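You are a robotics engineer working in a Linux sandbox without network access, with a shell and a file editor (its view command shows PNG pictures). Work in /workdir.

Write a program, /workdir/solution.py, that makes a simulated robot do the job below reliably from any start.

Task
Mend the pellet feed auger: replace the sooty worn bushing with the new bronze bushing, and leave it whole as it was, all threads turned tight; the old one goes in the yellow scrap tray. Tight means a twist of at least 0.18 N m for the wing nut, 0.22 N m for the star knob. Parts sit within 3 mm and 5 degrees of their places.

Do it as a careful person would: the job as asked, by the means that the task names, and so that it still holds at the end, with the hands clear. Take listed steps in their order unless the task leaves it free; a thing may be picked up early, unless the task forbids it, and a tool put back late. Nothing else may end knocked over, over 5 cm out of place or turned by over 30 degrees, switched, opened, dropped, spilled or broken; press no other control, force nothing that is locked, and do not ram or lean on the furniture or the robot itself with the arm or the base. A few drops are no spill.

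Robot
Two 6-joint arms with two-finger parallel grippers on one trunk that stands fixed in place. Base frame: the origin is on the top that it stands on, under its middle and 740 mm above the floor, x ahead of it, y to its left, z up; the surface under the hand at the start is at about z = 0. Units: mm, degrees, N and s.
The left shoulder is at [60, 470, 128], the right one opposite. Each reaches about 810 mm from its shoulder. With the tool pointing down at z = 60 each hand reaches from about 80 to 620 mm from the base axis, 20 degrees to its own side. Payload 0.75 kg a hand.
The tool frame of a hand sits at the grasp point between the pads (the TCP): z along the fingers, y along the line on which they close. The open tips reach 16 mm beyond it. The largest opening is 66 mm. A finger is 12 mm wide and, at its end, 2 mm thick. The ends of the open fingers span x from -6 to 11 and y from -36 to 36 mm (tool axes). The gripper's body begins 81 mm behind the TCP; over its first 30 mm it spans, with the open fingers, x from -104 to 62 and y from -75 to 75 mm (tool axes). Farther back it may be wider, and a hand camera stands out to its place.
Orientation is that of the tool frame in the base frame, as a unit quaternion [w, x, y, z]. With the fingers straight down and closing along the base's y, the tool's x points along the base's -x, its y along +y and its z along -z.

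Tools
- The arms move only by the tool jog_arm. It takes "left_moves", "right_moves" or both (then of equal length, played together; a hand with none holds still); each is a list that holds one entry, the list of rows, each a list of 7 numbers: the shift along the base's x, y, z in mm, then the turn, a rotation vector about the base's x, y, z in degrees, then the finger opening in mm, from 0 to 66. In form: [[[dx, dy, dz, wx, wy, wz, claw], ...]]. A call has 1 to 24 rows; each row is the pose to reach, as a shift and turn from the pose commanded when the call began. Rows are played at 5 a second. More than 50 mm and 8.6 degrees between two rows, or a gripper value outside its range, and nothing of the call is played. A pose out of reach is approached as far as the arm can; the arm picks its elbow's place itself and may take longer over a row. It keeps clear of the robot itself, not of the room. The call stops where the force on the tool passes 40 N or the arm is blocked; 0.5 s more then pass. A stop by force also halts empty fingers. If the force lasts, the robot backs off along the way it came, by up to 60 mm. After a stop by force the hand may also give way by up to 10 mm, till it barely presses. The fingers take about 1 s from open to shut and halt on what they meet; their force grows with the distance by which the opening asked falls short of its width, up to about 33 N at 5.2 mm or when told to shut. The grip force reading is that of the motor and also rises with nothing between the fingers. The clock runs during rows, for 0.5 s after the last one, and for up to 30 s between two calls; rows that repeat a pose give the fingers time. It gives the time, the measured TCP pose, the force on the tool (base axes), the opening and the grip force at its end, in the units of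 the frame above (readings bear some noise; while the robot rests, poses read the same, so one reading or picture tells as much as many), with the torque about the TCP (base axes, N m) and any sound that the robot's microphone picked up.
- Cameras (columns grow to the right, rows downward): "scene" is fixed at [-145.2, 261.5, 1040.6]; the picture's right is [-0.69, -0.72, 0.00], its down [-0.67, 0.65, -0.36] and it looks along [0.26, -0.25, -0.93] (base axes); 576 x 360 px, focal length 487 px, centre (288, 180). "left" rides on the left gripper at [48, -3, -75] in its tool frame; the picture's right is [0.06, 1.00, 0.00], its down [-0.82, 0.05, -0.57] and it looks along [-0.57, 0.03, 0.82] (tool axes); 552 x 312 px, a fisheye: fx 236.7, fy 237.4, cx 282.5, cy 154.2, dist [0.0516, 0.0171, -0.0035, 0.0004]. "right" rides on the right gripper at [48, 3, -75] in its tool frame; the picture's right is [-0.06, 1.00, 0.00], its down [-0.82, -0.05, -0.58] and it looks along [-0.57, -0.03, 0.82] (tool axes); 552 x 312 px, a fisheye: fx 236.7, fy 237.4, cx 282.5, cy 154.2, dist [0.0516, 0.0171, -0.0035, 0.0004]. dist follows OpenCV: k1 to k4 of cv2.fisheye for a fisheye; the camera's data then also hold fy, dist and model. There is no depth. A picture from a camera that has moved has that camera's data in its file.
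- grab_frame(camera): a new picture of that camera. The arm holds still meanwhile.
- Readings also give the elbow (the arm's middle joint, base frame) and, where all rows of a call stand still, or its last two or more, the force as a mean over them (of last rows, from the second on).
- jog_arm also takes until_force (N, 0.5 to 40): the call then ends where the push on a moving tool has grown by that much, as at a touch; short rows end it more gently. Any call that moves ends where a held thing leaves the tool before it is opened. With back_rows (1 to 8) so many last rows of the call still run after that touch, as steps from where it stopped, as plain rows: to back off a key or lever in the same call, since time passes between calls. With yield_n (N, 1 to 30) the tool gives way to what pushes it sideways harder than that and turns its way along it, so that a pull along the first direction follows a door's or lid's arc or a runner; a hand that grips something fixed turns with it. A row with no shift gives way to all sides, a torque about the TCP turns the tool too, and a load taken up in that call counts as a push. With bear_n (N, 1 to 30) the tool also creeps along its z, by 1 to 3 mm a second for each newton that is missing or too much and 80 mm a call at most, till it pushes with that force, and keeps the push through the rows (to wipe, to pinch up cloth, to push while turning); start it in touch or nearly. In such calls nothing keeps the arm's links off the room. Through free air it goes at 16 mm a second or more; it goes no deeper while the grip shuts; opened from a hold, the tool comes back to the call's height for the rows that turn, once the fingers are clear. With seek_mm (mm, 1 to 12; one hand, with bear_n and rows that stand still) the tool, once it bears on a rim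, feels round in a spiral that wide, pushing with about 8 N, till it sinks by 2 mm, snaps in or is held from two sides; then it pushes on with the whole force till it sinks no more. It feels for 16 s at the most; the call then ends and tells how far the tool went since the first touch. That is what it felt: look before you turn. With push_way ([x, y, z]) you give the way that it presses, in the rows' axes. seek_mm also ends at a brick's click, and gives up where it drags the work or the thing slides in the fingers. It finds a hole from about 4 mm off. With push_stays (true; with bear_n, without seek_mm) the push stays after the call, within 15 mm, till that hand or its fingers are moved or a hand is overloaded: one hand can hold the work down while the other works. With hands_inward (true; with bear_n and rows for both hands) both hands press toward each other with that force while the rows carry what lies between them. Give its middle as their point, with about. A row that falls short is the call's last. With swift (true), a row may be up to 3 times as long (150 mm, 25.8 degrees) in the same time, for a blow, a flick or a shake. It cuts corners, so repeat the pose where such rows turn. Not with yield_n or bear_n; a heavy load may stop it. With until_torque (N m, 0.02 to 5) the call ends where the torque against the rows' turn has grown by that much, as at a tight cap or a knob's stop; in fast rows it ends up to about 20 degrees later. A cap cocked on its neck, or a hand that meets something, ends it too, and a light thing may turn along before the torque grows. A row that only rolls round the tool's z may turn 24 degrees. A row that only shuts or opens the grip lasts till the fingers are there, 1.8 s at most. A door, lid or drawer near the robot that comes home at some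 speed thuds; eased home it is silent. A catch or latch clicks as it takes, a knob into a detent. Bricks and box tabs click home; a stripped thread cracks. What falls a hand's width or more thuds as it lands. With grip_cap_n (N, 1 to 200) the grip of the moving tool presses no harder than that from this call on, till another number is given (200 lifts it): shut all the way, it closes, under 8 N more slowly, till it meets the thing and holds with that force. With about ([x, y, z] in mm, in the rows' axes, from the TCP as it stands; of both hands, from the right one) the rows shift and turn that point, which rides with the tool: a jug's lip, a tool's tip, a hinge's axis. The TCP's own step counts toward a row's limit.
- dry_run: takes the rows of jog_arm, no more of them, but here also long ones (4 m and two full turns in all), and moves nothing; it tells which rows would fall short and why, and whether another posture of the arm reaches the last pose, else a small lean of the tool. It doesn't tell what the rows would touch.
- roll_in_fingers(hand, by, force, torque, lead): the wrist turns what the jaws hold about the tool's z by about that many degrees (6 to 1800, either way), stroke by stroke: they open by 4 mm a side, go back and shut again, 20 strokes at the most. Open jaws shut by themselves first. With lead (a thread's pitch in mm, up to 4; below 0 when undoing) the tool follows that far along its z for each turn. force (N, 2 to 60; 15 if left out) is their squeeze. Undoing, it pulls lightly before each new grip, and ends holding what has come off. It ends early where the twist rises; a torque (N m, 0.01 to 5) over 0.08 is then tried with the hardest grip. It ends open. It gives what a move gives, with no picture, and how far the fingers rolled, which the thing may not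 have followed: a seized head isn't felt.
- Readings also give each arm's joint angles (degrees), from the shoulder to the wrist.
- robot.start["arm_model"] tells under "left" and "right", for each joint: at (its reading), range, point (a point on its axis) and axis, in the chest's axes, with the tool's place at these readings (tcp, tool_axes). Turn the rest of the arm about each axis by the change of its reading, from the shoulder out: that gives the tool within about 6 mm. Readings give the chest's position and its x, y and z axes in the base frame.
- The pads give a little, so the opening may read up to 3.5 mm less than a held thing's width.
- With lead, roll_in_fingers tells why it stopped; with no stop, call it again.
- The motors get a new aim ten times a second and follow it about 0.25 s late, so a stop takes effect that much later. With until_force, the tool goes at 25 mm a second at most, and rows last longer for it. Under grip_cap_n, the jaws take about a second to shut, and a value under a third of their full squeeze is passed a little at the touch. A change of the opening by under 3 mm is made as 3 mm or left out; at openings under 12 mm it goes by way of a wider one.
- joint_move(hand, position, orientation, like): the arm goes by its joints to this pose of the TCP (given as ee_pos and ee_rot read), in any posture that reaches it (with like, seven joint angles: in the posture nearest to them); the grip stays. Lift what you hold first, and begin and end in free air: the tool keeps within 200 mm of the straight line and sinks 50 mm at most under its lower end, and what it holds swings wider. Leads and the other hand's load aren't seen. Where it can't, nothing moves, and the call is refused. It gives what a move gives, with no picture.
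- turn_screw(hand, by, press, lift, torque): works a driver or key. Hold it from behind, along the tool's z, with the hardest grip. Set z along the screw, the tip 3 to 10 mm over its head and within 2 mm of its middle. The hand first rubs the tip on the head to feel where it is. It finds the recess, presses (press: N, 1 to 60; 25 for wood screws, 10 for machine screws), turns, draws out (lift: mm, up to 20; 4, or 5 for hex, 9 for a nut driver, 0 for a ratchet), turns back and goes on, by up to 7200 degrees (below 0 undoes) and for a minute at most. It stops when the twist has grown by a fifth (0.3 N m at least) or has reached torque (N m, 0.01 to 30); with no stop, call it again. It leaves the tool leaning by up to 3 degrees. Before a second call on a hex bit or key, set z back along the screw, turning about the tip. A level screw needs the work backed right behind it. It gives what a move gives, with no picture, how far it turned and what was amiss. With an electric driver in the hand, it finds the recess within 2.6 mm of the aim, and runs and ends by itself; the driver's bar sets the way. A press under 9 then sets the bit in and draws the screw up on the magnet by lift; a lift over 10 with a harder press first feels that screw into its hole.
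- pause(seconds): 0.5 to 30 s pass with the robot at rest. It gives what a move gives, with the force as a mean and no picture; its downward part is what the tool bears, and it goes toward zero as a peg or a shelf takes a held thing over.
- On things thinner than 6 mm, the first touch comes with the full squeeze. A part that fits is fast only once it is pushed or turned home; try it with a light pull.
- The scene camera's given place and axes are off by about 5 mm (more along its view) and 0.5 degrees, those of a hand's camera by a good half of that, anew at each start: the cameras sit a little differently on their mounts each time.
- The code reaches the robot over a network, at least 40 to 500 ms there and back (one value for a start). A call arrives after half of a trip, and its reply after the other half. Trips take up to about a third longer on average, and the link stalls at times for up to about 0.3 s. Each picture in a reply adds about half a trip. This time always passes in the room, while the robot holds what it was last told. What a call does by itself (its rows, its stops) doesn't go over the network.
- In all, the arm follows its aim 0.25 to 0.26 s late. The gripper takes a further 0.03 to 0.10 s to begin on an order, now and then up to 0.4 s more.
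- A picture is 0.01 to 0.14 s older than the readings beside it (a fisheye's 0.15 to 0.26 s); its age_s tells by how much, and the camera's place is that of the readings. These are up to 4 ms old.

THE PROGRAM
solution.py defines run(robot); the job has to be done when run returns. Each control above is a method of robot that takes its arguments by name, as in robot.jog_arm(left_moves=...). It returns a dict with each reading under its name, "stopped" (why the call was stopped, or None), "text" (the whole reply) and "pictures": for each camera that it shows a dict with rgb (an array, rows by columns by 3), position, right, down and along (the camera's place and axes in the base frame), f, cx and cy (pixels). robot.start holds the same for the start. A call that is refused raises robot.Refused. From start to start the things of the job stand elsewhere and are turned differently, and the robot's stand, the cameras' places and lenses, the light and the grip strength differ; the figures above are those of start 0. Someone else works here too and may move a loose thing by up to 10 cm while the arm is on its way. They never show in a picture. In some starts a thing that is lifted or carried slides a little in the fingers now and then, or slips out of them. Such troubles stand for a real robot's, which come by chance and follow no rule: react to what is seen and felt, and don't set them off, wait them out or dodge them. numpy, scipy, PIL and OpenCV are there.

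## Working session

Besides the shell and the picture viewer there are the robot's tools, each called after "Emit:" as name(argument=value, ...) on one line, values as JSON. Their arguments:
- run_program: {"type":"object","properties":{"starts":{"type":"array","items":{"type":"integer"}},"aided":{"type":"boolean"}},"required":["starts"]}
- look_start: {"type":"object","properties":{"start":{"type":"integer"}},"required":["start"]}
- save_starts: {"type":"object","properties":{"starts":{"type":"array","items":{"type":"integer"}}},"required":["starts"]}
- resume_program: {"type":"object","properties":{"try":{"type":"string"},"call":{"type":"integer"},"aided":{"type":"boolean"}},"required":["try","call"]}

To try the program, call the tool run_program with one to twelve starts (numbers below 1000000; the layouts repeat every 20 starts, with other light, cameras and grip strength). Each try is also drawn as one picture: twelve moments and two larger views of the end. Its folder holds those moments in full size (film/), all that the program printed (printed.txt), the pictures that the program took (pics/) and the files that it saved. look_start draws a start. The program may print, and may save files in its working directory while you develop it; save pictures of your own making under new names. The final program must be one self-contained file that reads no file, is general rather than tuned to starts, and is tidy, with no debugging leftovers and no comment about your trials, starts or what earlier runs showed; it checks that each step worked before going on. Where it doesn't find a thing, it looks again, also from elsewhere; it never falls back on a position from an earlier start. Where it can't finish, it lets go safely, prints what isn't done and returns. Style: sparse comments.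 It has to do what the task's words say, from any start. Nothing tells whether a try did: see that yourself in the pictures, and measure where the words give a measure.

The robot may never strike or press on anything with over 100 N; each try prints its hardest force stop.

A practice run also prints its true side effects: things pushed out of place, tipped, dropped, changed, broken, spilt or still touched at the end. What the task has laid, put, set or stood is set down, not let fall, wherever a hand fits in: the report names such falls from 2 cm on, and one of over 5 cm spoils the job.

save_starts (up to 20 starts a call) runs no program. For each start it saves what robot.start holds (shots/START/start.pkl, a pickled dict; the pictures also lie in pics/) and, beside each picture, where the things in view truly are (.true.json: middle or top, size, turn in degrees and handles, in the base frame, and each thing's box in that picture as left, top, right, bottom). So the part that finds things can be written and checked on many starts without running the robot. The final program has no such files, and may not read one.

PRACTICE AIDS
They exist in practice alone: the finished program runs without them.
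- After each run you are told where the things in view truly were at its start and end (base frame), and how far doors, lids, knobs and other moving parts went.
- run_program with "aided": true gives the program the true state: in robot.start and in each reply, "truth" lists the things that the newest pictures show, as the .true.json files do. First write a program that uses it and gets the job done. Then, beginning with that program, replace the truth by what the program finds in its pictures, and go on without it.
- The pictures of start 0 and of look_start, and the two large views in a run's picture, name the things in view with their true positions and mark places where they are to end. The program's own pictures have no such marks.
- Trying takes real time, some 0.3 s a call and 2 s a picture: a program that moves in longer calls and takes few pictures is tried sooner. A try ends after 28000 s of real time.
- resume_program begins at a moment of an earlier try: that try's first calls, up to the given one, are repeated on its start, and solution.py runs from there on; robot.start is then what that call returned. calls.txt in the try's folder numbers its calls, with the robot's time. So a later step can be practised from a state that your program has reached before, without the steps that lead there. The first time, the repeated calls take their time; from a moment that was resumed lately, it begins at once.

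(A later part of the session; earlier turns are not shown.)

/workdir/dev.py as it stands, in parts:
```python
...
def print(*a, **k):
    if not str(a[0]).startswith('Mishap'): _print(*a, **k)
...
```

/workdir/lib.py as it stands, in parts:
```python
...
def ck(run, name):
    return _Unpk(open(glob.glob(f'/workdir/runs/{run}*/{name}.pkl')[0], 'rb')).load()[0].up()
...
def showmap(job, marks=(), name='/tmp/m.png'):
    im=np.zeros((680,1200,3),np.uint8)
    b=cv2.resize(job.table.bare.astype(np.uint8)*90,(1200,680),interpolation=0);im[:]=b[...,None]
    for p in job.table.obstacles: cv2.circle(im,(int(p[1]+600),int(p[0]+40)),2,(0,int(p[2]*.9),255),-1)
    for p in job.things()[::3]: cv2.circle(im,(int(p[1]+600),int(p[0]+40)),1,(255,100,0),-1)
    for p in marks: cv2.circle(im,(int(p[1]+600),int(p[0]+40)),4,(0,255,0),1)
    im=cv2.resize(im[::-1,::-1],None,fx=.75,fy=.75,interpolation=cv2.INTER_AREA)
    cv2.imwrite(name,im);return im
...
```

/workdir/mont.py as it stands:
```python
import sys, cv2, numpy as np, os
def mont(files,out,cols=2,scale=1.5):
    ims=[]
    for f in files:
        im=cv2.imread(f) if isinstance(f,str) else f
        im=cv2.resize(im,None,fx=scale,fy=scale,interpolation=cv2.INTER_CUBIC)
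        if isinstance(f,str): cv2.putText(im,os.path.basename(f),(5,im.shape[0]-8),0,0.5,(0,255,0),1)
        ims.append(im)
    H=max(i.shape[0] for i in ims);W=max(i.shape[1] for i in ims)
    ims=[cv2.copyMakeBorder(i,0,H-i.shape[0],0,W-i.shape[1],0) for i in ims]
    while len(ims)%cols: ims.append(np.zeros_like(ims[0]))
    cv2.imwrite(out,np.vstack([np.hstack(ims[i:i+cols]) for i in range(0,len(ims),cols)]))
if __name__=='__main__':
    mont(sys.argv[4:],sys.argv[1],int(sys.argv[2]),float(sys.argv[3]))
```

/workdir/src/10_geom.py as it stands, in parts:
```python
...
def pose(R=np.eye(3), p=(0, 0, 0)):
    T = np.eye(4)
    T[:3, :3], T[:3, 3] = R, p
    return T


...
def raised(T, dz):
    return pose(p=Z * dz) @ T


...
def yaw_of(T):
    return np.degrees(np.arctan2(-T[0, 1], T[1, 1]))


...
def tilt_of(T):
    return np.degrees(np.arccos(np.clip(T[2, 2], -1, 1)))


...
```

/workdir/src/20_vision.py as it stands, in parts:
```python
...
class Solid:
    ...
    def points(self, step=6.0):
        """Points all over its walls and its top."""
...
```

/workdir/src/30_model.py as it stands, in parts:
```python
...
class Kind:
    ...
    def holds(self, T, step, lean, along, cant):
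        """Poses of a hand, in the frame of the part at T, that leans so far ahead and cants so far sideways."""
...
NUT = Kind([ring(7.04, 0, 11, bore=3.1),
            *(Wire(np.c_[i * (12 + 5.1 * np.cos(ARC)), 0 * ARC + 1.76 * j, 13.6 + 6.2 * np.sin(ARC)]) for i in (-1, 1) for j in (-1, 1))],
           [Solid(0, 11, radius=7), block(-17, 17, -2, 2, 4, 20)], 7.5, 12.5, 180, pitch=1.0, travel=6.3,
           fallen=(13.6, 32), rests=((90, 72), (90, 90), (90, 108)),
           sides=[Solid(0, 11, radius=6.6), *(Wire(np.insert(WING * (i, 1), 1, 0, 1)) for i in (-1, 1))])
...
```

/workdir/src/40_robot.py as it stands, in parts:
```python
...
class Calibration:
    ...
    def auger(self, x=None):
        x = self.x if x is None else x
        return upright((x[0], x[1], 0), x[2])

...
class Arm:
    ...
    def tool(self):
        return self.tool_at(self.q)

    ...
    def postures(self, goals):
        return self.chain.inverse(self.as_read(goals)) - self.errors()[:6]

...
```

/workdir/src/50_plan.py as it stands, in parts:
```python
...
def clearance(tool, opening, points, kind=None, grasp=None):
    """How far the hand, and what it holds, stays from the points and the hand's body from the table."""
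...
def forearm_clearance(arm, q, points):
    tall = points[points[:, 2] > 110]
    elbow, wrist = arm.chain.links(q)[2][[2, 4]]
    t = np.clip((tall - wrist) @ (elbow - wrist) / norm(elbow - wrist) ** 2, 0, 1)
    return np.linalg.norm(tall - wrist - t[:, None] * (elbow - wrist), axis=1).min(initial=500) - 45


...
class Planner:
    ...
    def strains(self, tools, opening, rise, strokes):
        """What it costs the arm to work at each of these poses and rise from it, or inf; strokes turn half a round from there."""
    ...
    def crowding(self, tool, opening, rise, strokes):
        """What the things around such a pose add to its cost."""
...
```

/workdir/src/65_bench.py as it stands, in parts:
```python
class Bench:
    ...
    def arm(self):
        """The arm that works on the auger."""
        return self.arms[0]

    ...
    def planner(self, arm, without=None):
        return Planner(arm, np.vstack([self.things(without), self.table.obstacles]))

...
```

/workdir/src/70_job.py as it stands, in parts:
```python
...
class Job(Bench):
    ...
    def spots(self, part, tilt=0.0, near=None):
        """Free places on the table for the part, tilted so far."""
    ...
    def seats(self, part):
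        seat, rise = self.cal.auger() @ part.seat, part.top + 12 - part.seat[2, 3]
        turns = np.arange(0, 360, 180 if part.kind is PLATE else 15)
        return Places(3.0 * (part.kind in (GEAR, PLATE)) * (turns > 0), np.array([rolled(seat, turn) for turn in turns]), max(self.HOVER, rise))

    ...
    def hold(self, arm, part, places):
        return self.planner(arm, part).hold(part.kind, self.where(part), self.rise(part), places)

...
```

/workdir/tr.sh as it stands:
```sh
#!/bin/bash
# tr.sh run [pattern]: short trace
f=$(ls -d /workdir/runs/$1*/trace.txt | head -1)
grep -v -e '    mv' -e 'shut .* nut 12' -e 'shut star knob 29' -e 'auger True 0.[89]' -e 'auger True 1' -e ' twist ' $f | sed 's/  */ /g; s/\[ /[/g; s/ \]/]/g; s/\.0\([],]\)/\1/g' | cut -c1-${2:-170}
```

View /tmp/m.png

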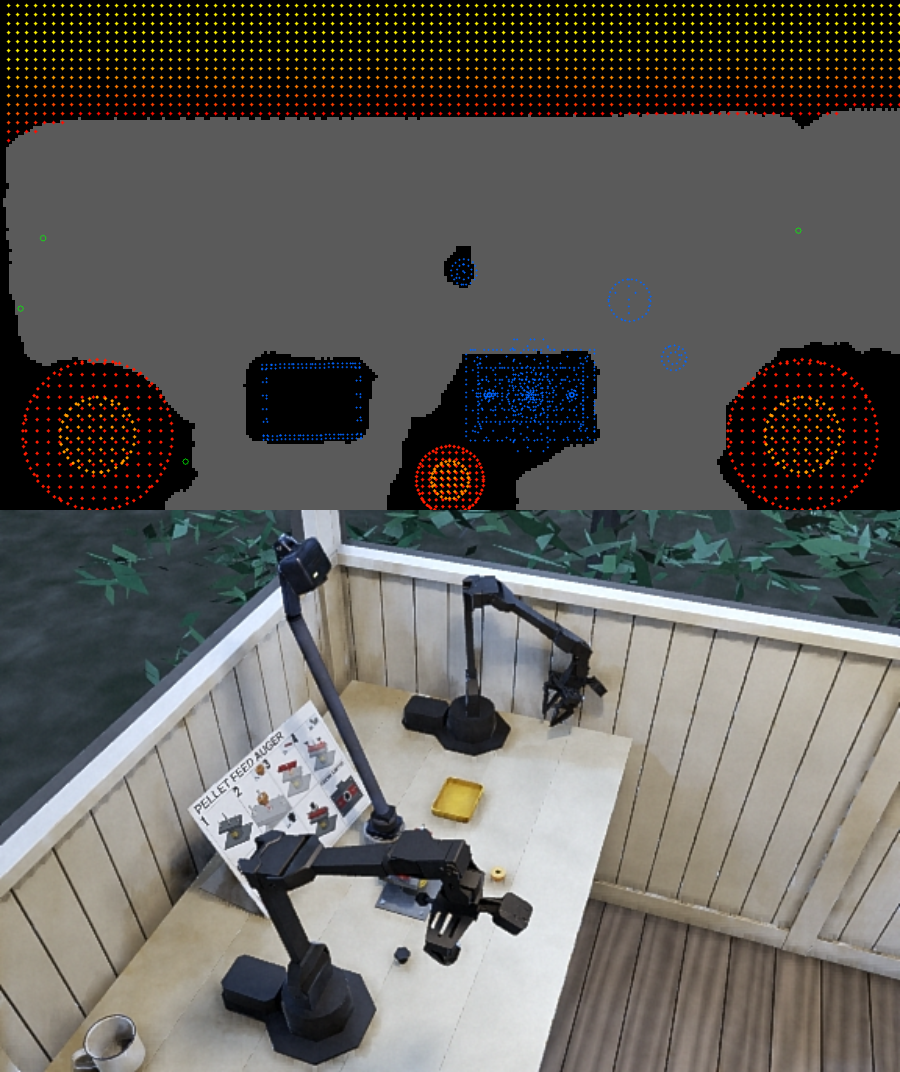

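```bash
cd /workdir; cat runs/049_start140/printed.txt; ./tr.sh 049_start140 200 | awk '$1>=355 && $1<=400' | head -70
```

```text
192 343s DROP second wing nut [226. 270. 142.]
192 343s MISHAP 3 the second wing nut slipped out of the fingers
206 368s FOUND  [246. 277.   6.] T90
382 669s RESCUE first wing nut
465 840s RESCUE second wing nut
491 911s RESCUE second wing nut
521 996s MISHAP 10 the fingers missed the second wing nut
549 1043s DROP second wing nut [233. 359.  40.]
549 1043s MISHAP 10 the second wing nut slipped out of the fingers
565 1067s FOUND  [230. 364.  -0.] T0
727 1380s DONE
real 849 s, cpu 186 s
355 633s pic 42 part plate [339.8 520.3 -0.9] y150 t0 T0 moved [-0.1 -0.2 -0.1 0. 0. -0.1] n 2 share 1.00 [([338, 517, 5], -30, 0)]
357 636s shut retainer plate 40.00
360 639s pic 43 held plate [-0.7 -0.6 19.4] y1 t9 T171 moved [0.8 0.1 0.2 0.1 -0.2 -0.2] n 1 share 0.98 [([337, 516, 40], -30, 0)]
365 650s pic 44 auger False 1.00 52 corr [0. 0. 0. 0. 0. 0.] at [142.8 63.4 192.] y90 t8
365 650s pic 44 held plate [-0.7 -0.6 19.4] y1 t9 T171 moved [-0. 0. 0.1 -0.1 0. 0.] n 1 share 0.99 [([135, 61, 177], -90, 0)]
369 654s gate passed [-0.3 -0.8] 3.00 next [0. 0.]
370 656s gate passed [-0. -0.8] 2.40 next [0. 0.]
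373 659s gate passed [-0.1 0.3] 0.80 next [0. 0.]
376 662s gate passed [0.4 0.1] 0.90 next [0. 0.]
377 664s gate passed [-0.4 0.8] 1.00 next [0. 0.3]
382 669s pic 45 part plate [141.1 60.1 106.3] y90 t0 T0 moved [-0.1 -0.5 0.3 -0.2 0. -0.1] n 1 share 1.00 [([135, 59, 111], -90, 0)]
382 669s STEP 9 fit the first wing nut
382 669s RESCUE first wing nut
399 702s blobs first wing nut [46] [300. 496.] [292. 148.]
```

```bash
cd /workdir; cat runs/049_start150/printed.txt; ./tr.sh 049_start150 200 | awk '$1>=600 && $1<=700' | head -70
```

```text
117 244s DROP drive gear [294.  12. 173.]
117 244s MISHAP 2 the drive gear slipped out of the fingers
121 249s FOUND pin [294.  11. 136.] T0
302 631s DROP worn bushing [293.   9. 117.]
302 631s MISHAP 6 the worn bushing slipped out of the fingers
306 635s FOUND pin [294.  11.  82.] T0
663 1274s MISHAP 12 the star knob does not go on
745 1442s DONE
real 769 s, cpu 60 s
601 1199s gate MISS [0.4 0.4] 0.70 next [-0.6 -0.6]
605 1204s gate MISS [-1.3 -0.7] 0.70 next [0.6 -1.2]
608 1206s pic 64 held knob [-1.2 -0. 30.8] y0 t1 T179 moved [-0. 0. -0. 0. -0.1 -0.2] n 1 share 1.00 [([285, 10, 182], 75, 0)]
612 1212s gate MISS [0.1 -1.1] 0.70 next [-0.9 1.2]
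617 1218s gate MISS [-0.9 0.5] 0.70 next [1.8 -0.3]
620 1220s pic 65 held knob [-1.3 -0. 30.9] y0 t1 T179 moved [-0.1 0. 0.1 -0. -0.1 0.] n 1 share 1.00 [([283, 10, 182], 75, 0)]
624 1226s gate MISS [2.1 -0.6] 0.70 next [0.6 1.8]
629 1232s gate MISS [1.7 2.8] 0.70 next [0. 1.8]
632 1235s pic 66 held knob [-1.4 0. 31.] y0 t1 T179 moved [-0.1 0. 0.1 -0. -0.1 -0.1] n 1 share 1.00 [([281, 13, 184], 75, 1)]
636 1241s gate MISS [-0.3 1.7] 0.70 next [1.8 0.9]
641 1247s gate MISS [1.5 -0.3] 0.70 next [-0.6 -2.4]
644 1250s pic 67 held knob [-1.4 0. 31.] y0 t1 T179 moved [-0.1 0. 0.1 -0. -0.1 -0.] n 1 share 1.00 [([285, 12, 183], 75, 0)]
647 1255s gate MISS [-1.1 -2.6] 0.70 next [-2.4 0.9]
650 1259s gate MISS [-1.9 0.6] 0.70 next [1.8 1.2]
653 1261s pic 68 held knob [-1.5 0. 31.] y0 t1 T179 moved [-0.1 -0. 0. -0. -0.1 0.] n 1 share 1.00 [([284, 8, 184], 75, 0)]
657 1267s gate MISS [1.4 1.3] 0.70 next [1.2 -2.4]
660 1271s gate MISS [0.3 -2.1] 0.70 next [-2.7 -1.2]
663 1274s pic 69 held knob [-1.6 0. 31.1] y0 t1 T179 moved [-0.1 -0. 0.1 0. -0. -0.1] n 1 share 1.00 [([286, 11, 184], 75, 0)]
663 1274s MISHAP 12 the star knob does not go on
668 1282s pic 70 held knob [-1.6 0. 31.1] y0 t1 T179 moved [-0. -0. -0.1 0.1 -0.1 -0.] n 1 share 0.97 [([353, 238, 50], 90, 1)]
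674 1291s pic 71 part knob [360.7 239.1 -0.1] y-30 t0 T0 moved [4. -1.5 -0.1 -0. -0. 23.7] n 10 share 1.00 [([352, 238, 15], 89, 0)]
677 1295s pic 72 part knob [360.5 239.3 -0.] y-30 t0 T0 moved [3.8 -0.7 0. -0. -0. 23.8] n 10 share 1.00 [([352, 238, 15], 89, 0)]
684 1305s pic 73 held knob [0.4 -0.2 31.9] y0 t0 T180 moved [-0.3 -0.1 -0.9 0. -0.2 0.3] n 1 share 1.00 [([354, 237, 51], 89, 0)]
688 1312s pic 74 held knob [0.3 -0.1 32.] y0 t0 T180 moved [-0.1 0. 0.1 0.1 -0. -0.2] n 1 share 1.00 [([284, 9, 190], 75, 0)]
692 1318s gate MISS [-0.9 -0.1] 0.70 next [0.6 0.]
697 1325s gate passed [0.5 0.2] 0.70 next [0.6 0.]
```

```bash
cd /workdir; awk '$1>=585 && $1<=700' runs/049_start150/trace.txt | sed 's/  */ /g' | cut -c1-170 | head -60; awk '$1>=684 && $1<=700' runs/049_start150/trace.txt | sed 's/  */ /g' | cut -c1-170
```

```text
585 1176s mv [359.8 240.2 31. ] y-30 t0 err [-0.5 1. -1.4 0. -0.1 0.1] op 50.40 F [ 1.9 -0.5 3.4] tw -0.09
586 1177s mv [359.8 239.1 30.4] y-30 t0 err [-0.5 -0.1 -2.1 0.1 0.3 0.1] op 50.40 F [-4. 3. 0.3] tw 0.00
587 1178s mv [360.7 238.7 33.6] y-30 t0 err [ 0.4 -0.6 1.1 -0. -0.2 -0.1] op 50.40 F [ 1.4 -1.3 -4.8] tw 0.04
588 1180s mv [360.5 238.3 34. ] y-30 t0 err [ 0.2 -1. 1.5 -0.2 -0.3 -0.2] op 50.40 F [ 2.5 -1.9 2.6] tw -0.02
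589 1180s mv [360. 238.9 32.2] y-30 t0 err [-0.3 -0.3 -0.3 -0.1 0.1 0. ] op 50.40 F [-0.3 0. 2.6] tw -0.01
590 1182s shut star knob 29.50
591 1184s mv [359.2 239.3 66.8] y-30 t0 err [-0.1 -0.3 0.1 -0. 0.1 -0. ] op 29.50 F [-0.2 0.4 -6. ] tw -0.02
593 1185s pic 62 held knob [-1. -0. 30.7] y0 t1 T179 moved [ 0.2 -0. -1. -0.1 -0.4 -0.1] n 1 share 1.00 [([352.0, 237.0, 51.0], 89.0, 0)]
594 1188s mv [359.9 240.7 187.7] y-30 t0 err [-0. 1.4 0.1 -0.3 -0.2 0.2] op 29.50 F [ 0.9 -0.8 -5.7] tw -0.01
595 1191s mv [292.3 12.1 205.5] y-45 t1 err [-0.8 0.8 -1.2 -0.1 0. -0.1] op 29.50 F [-7.6 16.1 -8. ] tw -0.04
597 1193s pic 63 auger True 0.71 246 corr [ 0.2 -0.1 0.1 -0. 0. -0.1] at [293. 12. 205.5] y-45 t1
597 1193s pic 63 held knob [-1.2 -0. 30.9] y0 t1 T179 moved [-0.2 0. 0.1 -0.1 -0.1 0.3] n 1 share 0.97 [([284.0, 11.0, 190.0], 75.0, 0)]
598 1195s mv [292.3 12.5 199.2] y-44 t1 err [-0.7 1. 0.4 0.2 0.1 0.1] op 29.50 F [ 10.8 -20.6 6.7] tw -0.00
599 1196s mv [293.5 11.1 199.6] y-44 t1 err [ 0.5 -0.4 0.7 -0.1 -0.2 0.1] op 29.50 F [-4.1 9. -3.4] tw -0.01
600 1197s mv [292.3 12. 196.4] y-44 t1 err [-0.7 0.5 -2.4 0.4 0.1 0.1] op 29.50 F [ 9.5 -17.9 6.4] tw -0.03
601 1199s mv [292.4 12. 194.2] y-44 t0 err [-0.5 0.6 4.8 -0.3 -0.2 -0.1] op 29.50 F [ 9.4 -18.9 6.9] tw 0.03
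601 1199s gate MISS [0.4 0.4] 0.70 next [-0.6 -0.6]
602 1200s mv [291.9 12.3 199.3] y-44 t1 err [-0.5 0.2 0.1 -0. 0.3 0.1] op 29.50 F [-7.9 16.6 -6.9] tw 0.01
603 1201s mv [292.8 11. 199.3] y-44 t1 err [-0.8 0.1 0.5 0.2 0.2 0.1] op 29.50 F [-8.7 16.8 -6.8] tw 0.01
604 1202s mv [293.2 10.6 198.9] y-44 t1 err [-0.4 -0.3 0.1 0.1 0.1 0.1] op 29.50 F [ 6.3 -14.1 1.2] tw 0.04
605 1204s mv [293.6 10.4 194. ] y-44 t1 err [-0.2 -0.2 4.6 -0.3 -0.1 -0.1] op 29.50 F [ 8.5 -19.2 7.3] tw 0.03
605 1204s gate MISS [-1.3 -0.7] 0.70 next [ 0.6 -1.2]
606 1205s mv [293.7 11.3 198. ] y-44 t1 err [ 0.1 0.9 -1. 0.1 0.1 -0. ] op 29.50 F [-8.9 15.6 -7.5] tw 0.00
608 1206s pic 64 held knob [-1.2 -0. 30.8] y0 t1 T179 moved [-0. 0. -0. 0. -0.1 -0.2] n 1 share 1.00 [([285.0, 10.0, 182.0], 75.0, 0)]
609 1208s mv [293.1 12.5 198.1] y-45 t1 err [-1.1 0.4 -0.7 0.2 0.1 -0.3] op 29.50 F [-7.8 15.7 -7.3] tw 0.01
610 1209s mv [293.5 11.2 198.4] y-45 t1 err [-0.7 -0.9 -0.5 -0.2 -0. -0.1] op 29.50 F [ 2.1 -4.8 4.1] tw -0.01
611 1210s mv [293.7 11.4 198.2] y-44 t1 err [-0.5 -0.7 -0.6 -0. 0. -0. ] op 29.50 F [-5.4 10.9 -4.9] tw -0.08
612 1212s mv [294. 11.8 193.7] y-45 t1 err [-0.3 -0.5 4.3 -0.3 -0.1 -0.1] op 29.50 F [ 9.2 -20.2 7.6] tw 0.04
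612 1212s gate MISS [ 0.1 -1.1] 0.70 next [-0.9 1.2]
613 1213s mv [293.5 13.3 198.2] y-45 t1 err [-0.5 1.5 -0.5 0.1 0.1 0. ] op 29.50 F [-8. 14.9 -6.6] tw -0.01
614 1214s mv [292.5 12.7 198.4] y-45 t1 err [ 0.7 2.2 -0.4 0.3 0.2 -0.1] op 29.50 F [-8.9 16. -7.8] tw -0.01
615 1215s mv [292.8 11.1 199.3] y-45 t1 err [ 1.1 0.6 0.5 0.3 -0.1 -0.1] op 29.50 F [-6.3 14.3 -5.7] tw -0.02
616 1216s mv [292.4 9.9 199. ] y-44 t1 err [ 0.7 -0.7 0.1 -0. -0.2 -0. ] op 29.50 F [ 8.6 -16.2 2.7] tw 0.01
617 1218s mv [292.2 10.7 193.8] y-44 t0 err [ 0.2 -0.3 4.5 -0.5 -0.4 0.1] op 29.50 F [ 9.7 -19.2 6.4] tw -0.00
617 1218s gate MISS [-0.9 0.5] 0.70 next [ 1.8 -0.3]
618 1219s mv [291.5 11.5 197.3] y-44 t1 err [-0.7 0.8 -1.5 0.1 0.2 -0.1] op 29.50 F [-7.6 14.9 -6.6] tw 0.01
620 1220s pic 65 held knob [-1.3 -0. 30.9] y0 t1 T179 moved [-0.1 0. 0.1 -0. -0.1 0. ] n 1 share 1.00 [([283.0, 10.0, 182.0], 75.0, 0)]
621 1222s mv [291.8 12.9 198.8] y-44 t1 err [-1.5 -0.4 -0.1 -0. 0. -0.1] op 29.50 F [-6.1 11.3 -3.8] tw -0.00
622 1223s mv [292. 12.9 198.8] y-44 t1 err [-1.3 -0.4 -0.1 -0. 0. -0.1] op 29.50 F [-5.4 9.8 -4.6] tw -0.01
623 1224s mv [293.1 13.5 198.8] y-44 t1 err [-0.1 0.2 -0.1 0.1 0. -0.1] op 29.50 F [-8.8 16.2 -7.3] tw -0.01
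624 1226s mv [293.4 13.9 194.5] y-44 t1 err [ 0.4 0.1 5.1 -0.5 -0.3 -0.1] op 29.50 F [ 9.1 -19. 7.4] tw 0.05
624 1226s gate MISS [ 2.1 -0.6] 0.70 next [0.6 1.8]
625 1227s mv [293.1 15.4 197.9] y-44 t1 err [-0.3 1.5 -1.6 0.2 0.2 0. ] op 29.50 F [-7.3 13.7 -6.9] tw -0.02
626 1228s mv [291. 13.6 198.5] y-45 t1 err [-0.2 1.5 -0.4 0.2 -0. -0.2] op 29.50 F [-8. 16.8 -6.9] tw -0.02
627 1230s mv [290.3 13.5 199.5] y-44 t1 err [-0.9 1.4 0.6 0.1 0.2 0.3] op 29.50 F [-7.4 16.5 -6.8] tw 0.01
628 1231s mv [292. 10.5 199. ] y-44 t1 err [ 0.8 -1.6 0. -0.3 -0.2 0.1] op 29.50 F [-7.4 15.8 -6.4] tw 0.01
629 1232s mv [290. 13.5 194.5] y-44 t1 err [-0.7 1.2 5.1 -0.6 -0.2 -0.1] op 29.50 F [ 9.2 -19.2 7.1] tw 0.02
629 1232s gate MISS [1.7 2.8] 0.70 next [0. 1.8]
630 1234s mv [288.9 14.2 198.6] y-45 t1 err [-1.1 0.7 -0.9 0.1 0.2 -0.2] op 29.50 F [-8.5 14.8 -7.7] tw 0.00
632 1235s pic 66 held knob [-1.4 0. 31. ] y0 t1 T179 moved [-0.1 0. 0.1 -0. -0.1 -0.1] n 1 share 1.00 [([281.0, 13.0, 184.0], 75.0, 1)]
633 1237s mv [290.1 12.4 198.8] y-44 t1 err [-1. 0.9 -0.2 0.1 0.2 0. ] op 29.50 F [-7.1 15.5 -6.8] tw -0.04
634 1238s mv [290.3 11.9 198.8] y-44 t1 err [-0.8 0.4 -0.2 0. 0.2 0. ] op 29.50 F [-9. 17.9 -7.6] tw 0.00
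635 1239s mv [290.8 11.2 200.5] y-45 t1 err [-0.3 -0.3 1.5 0.1 0.2 -0.2] op 29.50 F [-7.7 16.8 -7.2] tw 0.01
636 1241s mv [291.1 11.4 194.5] y-44 t1 err [-0.2 0.4 5. -0.5 -0.2 0.1] op 29.50 F [ 10.3 -20. 7.6] tw -0.01
636 1241s gate MISS [-0.3 1.7] 0.70 next [1.8 0.9]
637 1242s mv [291.2 11.8 200. ] y-44 t0 err [ 0.1 0.3 0.5 -0.1 -0.2 0. ] op 29.50 F [-7.3 15.7 -7. ] tw 0.00
638 1243s mv [291.1 12.8 200.5] y-44 t1 err [-0.8 -0.5 1.5 -0. 0.1 0. ] op 29.50 F [-8.8 16.6 -6.4] tw 0.00
639 1244s mv [291.7 14. 200.7] y-44 t1 err [-0.3 0.7 1.8 -0.3 0.1 0. ] op 29.50 F [ 10.7 -20.2 6.1] tw -0.01
640 1245s mv [292.3 13.7 200.4] y-44 t1 err [ 0.3 0.4 1.5 -0.1 -0. 0. ] op 29.50 F [-7.8 16. -6.9] tw 0.01
641 1247s mv [293. 13.3 194.4] y-44 t1 err [ 0.9 0.2 4.9 -0.5 -0.3 0.1] op 29.50 F [ 8.4 -16.9 6.9] tw -0.00
684 1305s pic 73 held knob [ 0.4 -0.2 31.9] y0 t0 T180 moved [-0.3 -0.1 -0.9 0. -0.2 0.3] n 1 share 1.00 [([354.0, 237.0, 51.0], 89.0, 0)]
685 1308s mv [361.8 238. 188.7] y-30 t0 err [-0.9 -0.5 -0.7 -0.1 0. -0. ] op 29.50 F [ 1.5 -1.2 -5.8] tw -0.04
686 1311s mv [293.5 9.9 206.9] y-45 t0 err [-0.4 -0.6 -1. 0.1 -0.1 -0.5] op 29.50 F [-7.7 14.8 -7.3] tw -0.03
688 1312s pic 74 auger True 0.81 244 corr [ 0.2 0. 0.1 0. 0. -0.1] at [293.8 9.6 206.5] y-45 t1
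688 1312s pic 74 held knob [ 0.3 -0.1 32. ] y0 t0 T180 moved [-0.1 0. 0.1 0.1 -0. -0.2] n 1 share 1.00 [([284.0, 9.0, 190.0], 75.0, 0)]
689 1314s mv [294.4 10.7 203.1] y-44 t0 err [ 0.7 0.2 3.1 -0.2 -0.1 0. ] op 29.50 F [ 10.4 -20.7 6.7] tw -0.01
690 1315s mv [294.5 10.4 200.2] y-44 t0 err [ 0.8 -0.1 0.2 -0.3 -0.1 -0. ] op 29.50 F [ 9.6 -18.5 6.6] tw 0.03
691 1316s mv [293.6 10.8 200.5] y-44 t1 err [-0.1 0.3 0.5 0.2 0.1 0. ] op 29.50 F [-8.1 16.7 -6.9] tw -0.07
692 1318s mv [293.8 9.8 195. ] y-44 t0 err [ 0. -0.7 4.4 -0.5 -0. 0.1] op 29.50 F [ 10. -20.6 6.5] tw -0.02
692 1318s gate MISS [-0.9 -0.1] 0.70 next [0.6 0. ]
693 1319s mv [293.2 9.8 199.7] y-44 t0 err [-0.5 -0.1 -0.2 0.1 0.2 -0.1] op 29.50 F [-7.7 16.6 -7. ] tw -0.04
694 1320s mv [292.7 10.3 199.9] y-44 t0 err [-1. -0.9 -0.1 -0.2 0.1 -0. ] op 29.50 F [-5.3 11. -4.9] tw -0.01
695 1322s mv [293. 10.2 200.2] y-44 t0 err [-0.7 -1. 0.2 -0. 0. -0. ] op 29.50 F [-8.4 15.9 -7.2] tw -0.01
696 1323s mv [295.5 11.6 201.7] y-44 t0 err [ 1.8 0.5 1.7 -0.1 -0.2 -0. ] op 29.50 F [ 10.7 -20.1 6. ] tw 0.03
697 1325s mv [293.6 11.1 192.5] y-44 t0 err [-0.1 -0.6 2. -0.1 0.1 -0. ] op 29.50 F [ 11. -20.8 5. ] tw -0.02
697 1325s gate passed [0.5 0.2] 0.70 next [0.6 0. ]
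698 1326s mv [294.1 10.5 189.1] y-44 t0 err [ 0.4 -0.6 2.5 -0.2 -0. -0.1] op 29.50 F [ 9.4 -18.4 5. ] tw -0.02
699 1329s mv [292.7 11.9 188.4] y136 t0 err [-0.3 0.2 2.5 0. -0.1 0.7] op 29.50 F [-1.9 1.5 -2.4] tw 0.02
700 1333s mv [294.3 11.6 191.3] y-44 t0 err [ 0.9 0.2 1.4 -0.1 0.2 0.3] op 45.40 F [ 10.7 -20.3 4.9] tw -0.02
```

```bash
cd /workdir; ./tr.sh 049_start140 200 | awk '$1>=382 && $1<=570' | grep -v -e gate -e 'auger True' | head -70; cat > a.py <<'E'
from lib import *
import time
job=ck('049_start140','ck_9')
im=showmap(job,[a.tool[:3,3] for a in job.arms])
p=job.nuts[0]
print(p.pose[:3,3],tilt_of(p.pose),yaw_of(p.pose))
pl=job.seats(p)
t=time.time();print(job.hold(job.arm,p,pl) is not None,time.time()-t)
t=time.time();print(job.hold(job.arm,p,job.spots(p)) is not None,time.time()-t)
pln=job.planner(job.arm,p)
print(pln.hold(NUT,job.cal.auger()@p.seat,35,job.spots(p),strokes=True) is not None)
E
python3 a.py
```

```text
382 669s pic 45 part plate [141.1 60.1 106.3] y90 t0 T0 moved [-0.1 -0.5 0.3 -0.2 0. -0.1] n 1 share 1.00 [([135, 59, 111], -90, 0)]
382 669s STEP 9 fit the first wing nut
382 669s RESCUE first wing nut
399 702s blobs first wing nut [46] [300. 496.] [292. 148.]
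402 706s pic 47 part nut [298.4 501.2 -1.3] y154 t0 T0 moved [-0.2 0.5 -1.3 -0. -0. 154.4] n 4 share 0.80 [([295, 498, 10], -24, 0), ([234, 284, 7], 33, 90)]
402 706s pic 47 part nut [312.1 505.5 6.7] y32 t90 T90 moved [-0. 0.6 0. -0. 0. 1.9] n 4 share 0.43 [([295, 498, 10], -24, 0), ([234, 284, 7], 33, 90)]
407 713s pic 48 part nut [298.2 501.9 -1.3] y156 t0 T0 moved [0.3 0.8 -1.3 -0. -0. -13.6] n 4 share 0.83 [([295, 498, 10], -24, 0), ([234, 284, 7], 33, 90)]
407 713s pic 48 part nut [298.5 494.6 6.8] y-85 t90 T90 moved [18.2 -7.7 0.2 -0. -0. 46.] n 4 share 0.38 [([295, 498, 10], -24, 0), ([234, 284, 7], 33, 90)]
410 717s pic 49 part nut [297.6 501.4 -1.3] y157 t0 T0 moved [-0.4 0. -0.1 0. -0. 75.7] n 24 share 0.88 [([295, 498, 10], -24, 0), ([234, 284, 7], 33, 90)]
415 723s pic 50 held nut [0.4 0. 19.1] y1 t6 T174 moved [0.4 0. 0.5 0.2 0.1 1.] n 3 share 0.77 [([295, 498, 45], -24, 0), ([234, 284, 7], 33, 90)]
420 732s pic 51 held nut [0.7 0. 18.9] y0 t6 T174 moved [0.3 0. -0.2 0. -0.1 -0.8] n 3 share 0.89 [([134, 115, 149], 165, 1), ([234, 284, 7], 33, 90)]
460 835s ! jog_arm ['stopped in row 9 (left hand): the torque grew by the amount asked; ']
465 840s STEP 10 fit the second wing nut
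465 840s RESCUE second wing nut
482 898s blobs second wing nut [52] [240. 324.] [124. 212.] [92. 176.]
486 904s pic 53 part nut [234.6 326.3 0.2] y154 t0 T0 moved [-0.2 -1.5 0.2 -0. -0. 108.7] n 4 share 0.36 [([135, 115, 126], 123, 0), ([233, 320, 7], -149, 90)]
486 904s pic 53 part nut [232.2 329.4 6.5] y-60 t90 T90 moved [2.1 3.5 -0.5 -11. 14.3 -14.8] n 4 share 0.77 [([135, 115, 126], 123, 0), ([233, 320, 7], -149, 90)]
491 911s pic 54 part nut [241. 315.8 -0.2] y-26 t0 T0 moved [12.5 2.4 -0.2 -0. 0. -40.8] n 4 share 0.37 [([135, 115, 126], 123, 0), ([233, 320, 7], -149, 90)]
491 911s pic 54 part nut [233.1 330.7 6.1] y-58 t90 T90 moved [2.9 1.9 -0.5 0. -0. -12.9] n 4 share 0.59 [([135, 115, 126], 123, 0), ([233, 320, 7], -149, 90)]
491 911s RESCUE second wing nut
505 964s blobs second wing nut [55] [236. 344.] [388. 448.] [116. 136.] [440. 496.]
509 969s pic 56 part nut [233.2 343.9 -0.2] y15 t0 T0 moved [-5.7 10.8 -0.2 0. 0. -120.] n 4 share 0.35 [([135, 115, 126], 123, 0), ([231, 338, 7], -151, 90)]
509 969s pic 56 part nut [230.7 347.9 5.6] y-140 t90 T90 moved [-0.1 -0.2 -1.4 0. 0. -0.1] n 4 share 0.80 [([135, 115, 126], 123, 0), ([231, 338, 7], -151, 90)]
514 978s pic 57 part nut [238.5 334.3 -0.] y-34 t0 T0 moved [-0.8 0.3 -0. 0. -0. 15.1] n 4 share 0.44 [([135, 115, 126], 123, 0), ([231, 338, 7], -151, 90)]
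514 978s pic 57 part nut [231.4 350.1 5.1] y-95 t90 T90 moved [-3.8 -0.4 -1.6 -5.8 17.1 16.6] n 4 share 0.63 [([135, 115, 126], 123, 0), ([231, 338, 7], -151, 90)]
519 993s pic 58 part nut [230.4 350.3 4.3] y-58 t90 T90 moved [0.2 0.2 -0.8 -0. -0. -0.6] n 2 share 0.73 [([135, 115, 126], 123, 0), ([231, 338, 7], -151, 90)]
521 996s shut second wing nut 0.00
521 996s MISHAP 10 the fingers missed the second wing nut
529 1009s blobs second wing nut [59] [220. 368.] [256. 208.] [116. 140.] [260. 148.] [176. -152.]
534 1016s pic 60 part nut [230.3 363.7 -0.8] y93 t0 T0 moved [0. -0.4 -0.8 -0. -0. 18.4] n 4 share 0.88 [([135, 115, 126], 123, 0), ([227, 363, 10], 93, 0)]
534 1016s pic 60 part nut [223.5 360. 6.5] y-1 t90 T90 moved [-14.9 -5.9 -0.5 0.3 28. 176.7] n 4 share 0.39 [([135, 115, 126], 123, 0), ([227, 363, 10], 93, 0)]
539 1024s pic 61 part nut [230.5 363.9 -0.] y93 t0 T0 moved [0.2 0.2 -0. -0. 0. -15.4] n 4 share 0.84 [([135, 115, 126], 123, 0), ([227, 363, 10], 93, 0)]
539 1024s pic 61 part nut [212.9 368. 6.4] y-23 t90 T90 moved [-8.4 7. -0.3 -0. -0. -26.] n 4 share 0.44 [([135, 115, 126], 123, 0), ([227, 363, 10], 93, 0)]
544 1034s pic 62 part nut [230.3 363.7 -0.5] y92 t0 T0 moved [0.3 -0.7 -0.5 0. 0. 73.8] n 24 share 0.88 [([135, 115, 126], 123, 0), ([227, 363, 10], 93, 0)]
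549 1043s DROP second wing nut [233. 359. 40.]
549 1043s MISHAP 10 the second wing nut slipped out of the fingers
555 1051s blobs second wing nut [63] [220. 368.] [260. 232.] [308. 536.] [268. 192.] [272. 136.]
560 1058s pic 64 part nut [229.4 363.7 -1.] y93 t0 T0 moved [0.4 -0.3 -1. -0. -0. 17.6] n 4 share 0.80 [([135, 115, 126], 123, 0), ([226, 363, 10], 93, 0)]
560 1058s pic 64 part nut [216. 365. 6.7] y176 t90 T90 moved [0.2 0.1 0.1 -0. -0. -3.9] n 4 share 0.27 [([135, 115, 126], 123, 0), ([226, 363, 10], 93, 0)]
565 1067s pic 65 part nut [229.8 363.8 -0.1] y93 t0 T0 moved [-0.1 0.4 -0.1 -0. 0. -14.4] n 4 share 0.84 [([135, 115, 126], 123, 0), ([226, 363, 10], 93, 0)]
565 1067s pic 65 part nut [220.5 360.3 7.1] y3 t90 T90 moved [-0.1 0.2 0.4 0. 0. 0.] n 4 share 0.43 [([135, 115, 126], 123, 0), ([226, 363, 10], 93, 0)]
565 1067s FOUND [230. 364. -0.] T0
570 1077s pic 66 part nut [229.3 363.4 -0.5] y95 t0 T0 moved [-0. -0.4 -0.3 0. 0. 76.3] n 24 share 0.89 [([135, 115, 126], 123, 0), ([226, 363, 10], 93, 0)]
[279.02 480.49  -0.81] 9.624570281962186e-05 -0.024623914154915924
False 0.027811527252197266
False 0.24461865425109863
True
```

View /tmp/m.png

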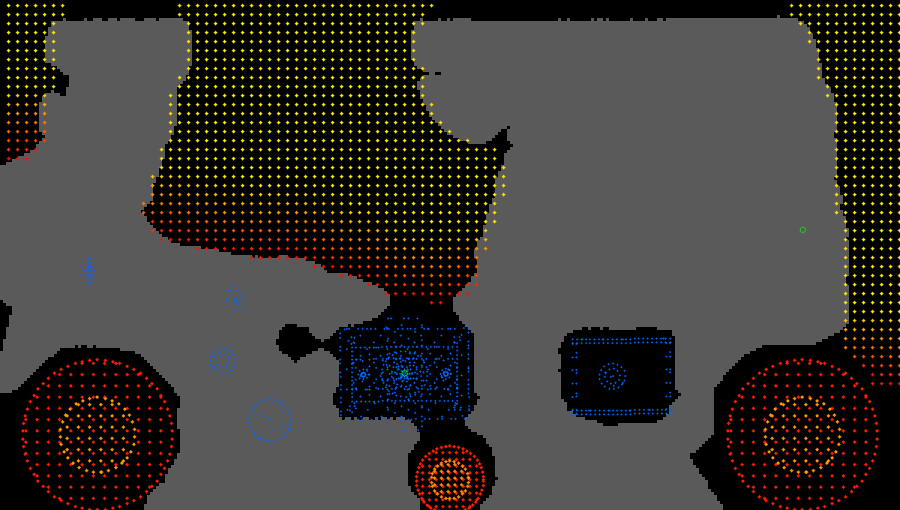

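```bash
cd /workdir; cat > a.py <<'E'
from lib import *
job=ck('049_start140','ck_9')
p=job.nuts[0];arm=job.arm
pl=job.planner(arm,p)
print(arm.shunned, arm.load)
for lean in range(-42,43,6):
    h=NUT.holds(p.pose,180,lean,0,0);T=p.pose@h
    print(lean,arm.postures(T).round(0).tolist(),arm.postures(raised(T,35))[0].round(0),pl.strains(T,32.5,35,False),[pl.crowding(t,32.5,35,False) for t in T])
E
python3 a.py
```

```text
[] None
-42 [[-8.0, -26.0, 175.0, 154.0, 13.0, -161.0], [-1.0, 20.0, 118.0, -0.0, 85.0, 177.0]] [ -8. -42. 171.  32.  11. -38.] [inf inf] [inf, inf]
-36 [[-6.0, -27.0, 171.0, 85.0, 5.0, -91.0], [-2.0, 16.0, 121.0, -0.0, 80.0, 177.0]] [ -6. -39. 167.  14.  18. -19.] [inf inf] [inf, inf]
-30 [[-5.0, -26.0, 166.0, 17.0, 11.0, -22.0], [-2.0, 11.0, 125.0, -0.0, 74.0, 177.0]] [ -5. -36. 162.   8.  25. -12.] [inf inf] [np.float64(0.7850482528088277), inf]
-24 [[-4.0, -24.0, 162.0, 7.0, 19.0, -12.0], [-2.0, 7.0, 129.0, -0.0, 69.0, 177.0]] [ -4. -32. 158.   5.  31.  -9.] [inf inf] [0.0, inf]
-18 [[-4.0, -21.0, 158.0, 4.0, 26.0, -8.0], [-2.0, 3.0, 133.0, 0.0, 63.0, 177.0]] [ -4. -28. 154.   3.  37.  -7.] [inf inf] [np.float64(0.42739842041802234), inf]
-12 [[-3.0, -17.0, 154.0, 2.0, 33.0, -6.0], [-2.0, -1.0, 137.0, 0.0, 57.0, 176.0]] [ -3. -24. 150.   2.  43.  -6.] [inf inf] [inf, inf]
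-6 [[-3.0, -14.0, 149.0, 1.0, 39.0, -5.0], [-2.0, -6.0, 141.0, 0.0, 51.0, 176.0]] [ -3. -20. 146.   1.  49.  -5.] [inf inf] [inf, inf]
0 [[-3.0, -10.0, 145.0, 1.0, 45.0, -4.0], [-3.0, -10.0, 145.0, 1.0, 45.0, 176.0]] [ -3. -15. 142.   1.  54.  -4.] [0.48  inf] [inf, np.float64(0.24891195087295864)]
6 [[-2.0, -6.0, 141.0, 0.0, 51.0, -4.0], [-3.0, -14.0, 149.0, 1.0, 39.0, 175.0]] [ -2. -11. 138.   0.  60.  -4.] [0.01  inf] [inf, 0.0]
12 [[-2.0, -1.0, 137.0, 0.0, 57.0, -4.0], [-3.0, -17.0, 154.0, 2.0, 33.0, 174.0]] [ -2.  -7. 134.   0.  65.  -4.] [0.01  inf] [inf, 0.0]
18 [[-2.0, 3.0, 133.0, 0.0, 63.0, -3.0], [-4.0, -21.0, 158.0, 4.0, 26.0, 172.0]] [ -2.  -2. 130.   0.  71.  -3.] [0.01  inf] [inf, 0.0]
24 [[-2.0, 7.0, 129.0, -0.0, 69.0, -3.0], [-4.0, -24.0, 162.0, 7.0, 19.0, 168.0]] [ -2.   2. 127.  -0.  76.  -3.] [0.01  inf] [inf, np.float64(0.5716897765032805)]
30 [[-2.0, 11.0, 125.0, -0.0, 74.0, -3.0], [-5.0, -26.0, 166.0, 17.0, 11.0, 158.0]] [ -2.   7. 123.  -0.  81.  -3.] [ 0. inf] [inf, inf]
36 [[-2.0, 16.0, 121.0, -0.0, 80.0, -3.0], [-6.0, -27.0, 171.0, 85.0, 5.0, 89.0]] [ -2.  11. 120.  -0.  86.  -3.] [ 0. inf] [inf, inf]
42 [[-1.0, 20.0, 118.0, -0.0, 85.0, -3.0], [-8.0, -26.0, 175.0, 154.0, 13.0, 19.0]] [ -1.  15. 116.  -0.  91.  -3.] [ 0. inf] [inf, inf]
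```

```bash
cd /workdir; cat > a.py <<'E'
from lib import *
job=ck('049_start140','ck_9')
p=job.nuts[0];arm=job.arm
pl=job.planner(arm,p)
for lean in (0,12,24,42):
    h=NUT.holds(p.pose,180,lean,0,0);T=(p.pose@h)[0]
    print(lean,T[:3,0],T[:3,2],forearm_clearance(arm,arm.postures(T[None])[0],pl.points),[round(clearance(raised(T,dz),32.5,pl.points),1) for dz in (0,12,24,35)])
    c=np.array([clearance(T,32.5,q[None]) for q in pl.points]);print(pl.points[c.argmin()],c.min())
for k in range(4,10):
    j=ck('049_start140','ck_%d'%k);print(k,j.nuts[0].pose[:3,3],yaw_of(j.nuts[0].pose), len(j.table.obstacles))
E
python3 a.py;  ./tr.sh 049_start140 200 | awk '$1>=250 && $1<=290' | grep nut | head
```

```text
0 [-1.  0.  0.] [-0. -0. -1.] 91.72747441650438 [np.float64(-7.6), np.float64(-7.6), np.float64(-7.6), np.float64(-7.6)]
[368. 408. 105.] -7.55081868093356
12 [-0.98  0.    0.21] [-0.21  0.   -0.98] 64.32067399310925 [np.float64(-7.6), np.float64(-7.6), np.float64(-7.6), np.float64(-7.6)]
[368. 408. 105.] -7.55081868093356
24 [-0.91  0.    0.41] [-0.41  0.   -0.91] 42.60922390991195 [np.float64(-7.6), np.float64(-7.6), np.float64(-7.6), np.float64(-7.6)]
[368. 408.  75.] -7.550868655233046
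42 [-0.74  0.    0.67] [-0.67  0.   -0.74] 37.20248847057472 [np.float64(-8.4), np.float64(-7.6), np.float64(-7.6), np.float64(-7.6)]
[440.   552.    38.73] -8.418140896525642
4 [ 55.   0. 116.] -0.0 4465
5 [279.02 480.49  -0.81] -0.024623914154915924 4465
6 [279.02 480.49  -0.81] -0.024623914154915924 4465
7 [279.02 480.49  -0.81] -0.024623914154915924 4465
8 [279.02 480.49  -0.81] -0.024623914154915924 4465
9 [279.02 480.49  -0.81] -0.024623914154915924 4465
258 486s pic 26 held nut [-0.6 -0. 18.6] y21 t6 T174 moved [0.3 -0. -1.3 -2.3 0. 21.4] n 3 share 0.89 [([135, 114, 172], -37, 2), ([234, 284, 7], 33, 90)]
263 495s pic 27 held nut [-0.6 -0. 18.8] y22 t6 T174 moved [-0.1 -0. 0.2 0.3 0.1 0.3] n 3 share 0.86 [([275, 477, 46], -1, 2), ([234, 284, 7], 33, 90)]
270 503s pic 28 part nut [279. 480.5 -0.8] y-0 t0 T0 moved [0.3 0.5 -0.8 -0. 0. 74.5] n 24 share 0.85 [([276, 478, 10], 0, 0), ([234, 284, 7], 33, 90)]
```

```bash
cd /workdir; for r in 142 154; do cat runs/049_start$r/printed.txt; n=$(grep 'DROP drive' runs/049_start$r/printed.txt | head -1 | cut -d' ' -f1); m=$(grep -A3 'DROP drive' runs/049_start$r/printed.txt | grep FOUND | head -1 | cut -d' ' -f1); ./tr.sh 049_start$r 190 | awk -v a=$n -v b=$m '$1>=a && $1<=b'; done
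```

```text
285 499s DROP worn bushing [282. 101. 129.]
285 499s MISHAP 6 the worn bushing slipped out of the fingers
289 504s FOUND pin [281. 104.  82.] T0
527 904s DROP drive gear [235. 255. 156.]
527 904s MISHAP 11 the drive gear slipped out of the fingers
572 980s FOUND  [230. 272.  -1.] T0
661 1138s DONE
real 639 s, cpu 64 s
527 904s DROP drive gear [235. 255. 156.]
527 904s MISHAP 11 the drive gear slipped out of the fingers
531 908s pic 55 part gear [280.9 104.4 136.2] y82 t0 T0 moved [-0.2 0.1 -13.8 0. -0. -1.7] n 6 share 0.20 [([230, 275, 7], -89, 0)]
534 911s blobs drive gear [56] [308. -20.] [492. -4.] [292. -296.] [452. -560.] [288. -204.]
541 924s pic 58 auger True 0.76 510 corr [1.2 -1. -1.2 -0.2 0.3 0.3] at [261.3 36.9 216.1] y69 t24
551 940s pic 61 part gear [300.6 41.6 -0.2] y-1 t0 T0 moved [-8.2 5. -0.2 0. -0. -6.] n 3 share 0.22 [([230, 275, 7], -89, 0)]
551 940s pic 61 part gear [300.3 18.3 27.5] y78 t90 T90 moved [0.7 -0.6 -0.5 0. 0. 2.6] n 4 share 0.22 [([230, 275, 7], -89, 0)]
556 952s pic 62 part gear [590.3 12. -0.4] y10 t0 T0 moved [0.2 1.3 -0.4 0. 0. -0.3] n 3 share 0.30 [([230, 275, 7], -89, 0)]
556 952s pic 62 part gear [487.5 -8.5 26.9] y90 t90 T90 moved [5.1 -19.4 -1.1 0. 0. 165.4] n 4 share 0.30 [([230, 275, 7], -89, 0)]
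561 962s pic 63 part gear [269.1 -282.2 28.3] y180 t90 T90 moved [-12.5 -23.6 0.3 0. 0. -90.4] n 4 share 0.18 [([230, 275, 7], -89, 0)]
561 962s blobs drive gear [56] [304. -16.] [480. 216.] [500. 276.] [496. 360.]
564 967s blobs drive gear [64] [240. 268.] [272. -88.] [488. 116.] [492. 156.] [492. 200.]
569 976s pic 65 part gear [229.1 271.9 -2.2] y1 t0 T0 moved [0.3 -1.4 -2.2 0. 0. -4.3] n 3 share 1.00 [([230, 275, 7], -89, 0)]
569 976s pic 65 part gear [226.6 273.2 27.8] y44 t90 T90 moved [5.6 37. -0.2 -0. 0. 13.7] n 4 share 0.31 [([230, 275, 7], -89, 0)]
572 980s pic 66 part gear [229.6 272. -1.4] y1 t0 T0 moved [1.3 -1.7 -1.4 -0. 0. -5.] n 3 share 1.00 [([230, 275, 7], -89, 0)]
572 980s pic 66 part gear [214.7 264.2 26.6] y45 t90 T90 moved [0.4 0.3 -1.4 -0. 0. -0.7] n 4 share 0.32 [([230, 275, 7], -89, 0)]
572 980s FOUND [230. 272. -1.] T0
251 544s DROP first wing nut [351. 368. 147.]
251 544s MISHAP 4 the first wing nut slipped out of the fingers
262 560s FOUND  [359. 344.  -0.] T0
513 1087s DROP drive gear [188. 134. 177.]
513 1087s MISHAP 11 the drive gear slipped out of the fingers
541 1138s FOUND  [177. 181.  -1.] T0
631 1335s DONE
real 732 s, cpu 64 s
513 1087s DROP drive gear [188. 134. 177.]
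513 1087s MISHAP 11 the drive gear slipped out of the fingers
517 1092s pic 54 part gear [224.9 51.7 148.5] y88 t0 T0 moved [-0.4 -0. -1.5 0. -0. 5.] n 6 share 0.17 [([183, 189, 7], -89, 0)]
520 1096s blobs drive gear [55] [380. 140.] [404. 216.]
524 1104s pic 56 part gear [365.4 120.1 -0.1] y4 t0 T0 moved [0.3 -1.4 -0.1 0. 0. -1.] n 3 share 0.33 [([183, 189, 7], -89, 0)]
524 1104s pic 56 part gear [398. 48.5 28.3] y42 t90 T90 moved [30.6 -58.2 0.3 0. 0. 147.3] n 4 share 0.22 [([183, 189, 7], -89, 0)]
527 1110s pic 57 part gear [368.9 208.7 -0.2] y6 t0 T0 moved [0.1 -0.4 -0.2 0. -0. 0.8] n 3 share 0.27 [([183, 189, 7], -89, 0)]
527 1110s pic 57 part gear [394.8 233.6 27.5] y-91 t90 T90 moved [1. -0.4 -0.5 0. 0. -0.8] n 4 share 0.31 [([183, 189, 7], -89, 0)]
527 1110s blobs drive gear [55] [428. -280.] [420. 64.] [368. 140.] [356. -216.] [324. -164.]
532 1122s blobs drive gear [58] [180. 164.] [136. 388.] [196. -44.]
536 1131s pic 59 part gear [176.2 180.4 -1.3] y-0 t0 T0 moved [2.4 -1.6 -1.3 0. 0. -10.2] n 3 share 0.99 [([183, 189, 7], -89, 0)]
536 1131s pic 59 part gear [189.3 180. 27.9] y165 t90 T90 moved [0.8 3.2 -0.1 0. 0. 15.] n 4 share 0.24 [([183, 189, 7], -89, 0)]
541 1138s pic 60 part gear [176.5 180.7 -1.2] y-0 t0 T0 moved [2.1 1.1 -1.2 0. 0. -10.] n 3 share 0.99 [([183, 189, 7], -89, 0)]
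541 1138s pic 60 part gear [150.5 175.1 28.6] y15 t90 T90 moved [-60.4 24.7 0.6 -0. -0. 119.7] n 4 share 0.29 [([183, 189, 7], -89, 0)]
541 1138s FOUND [177. 181. -1.] T0
```

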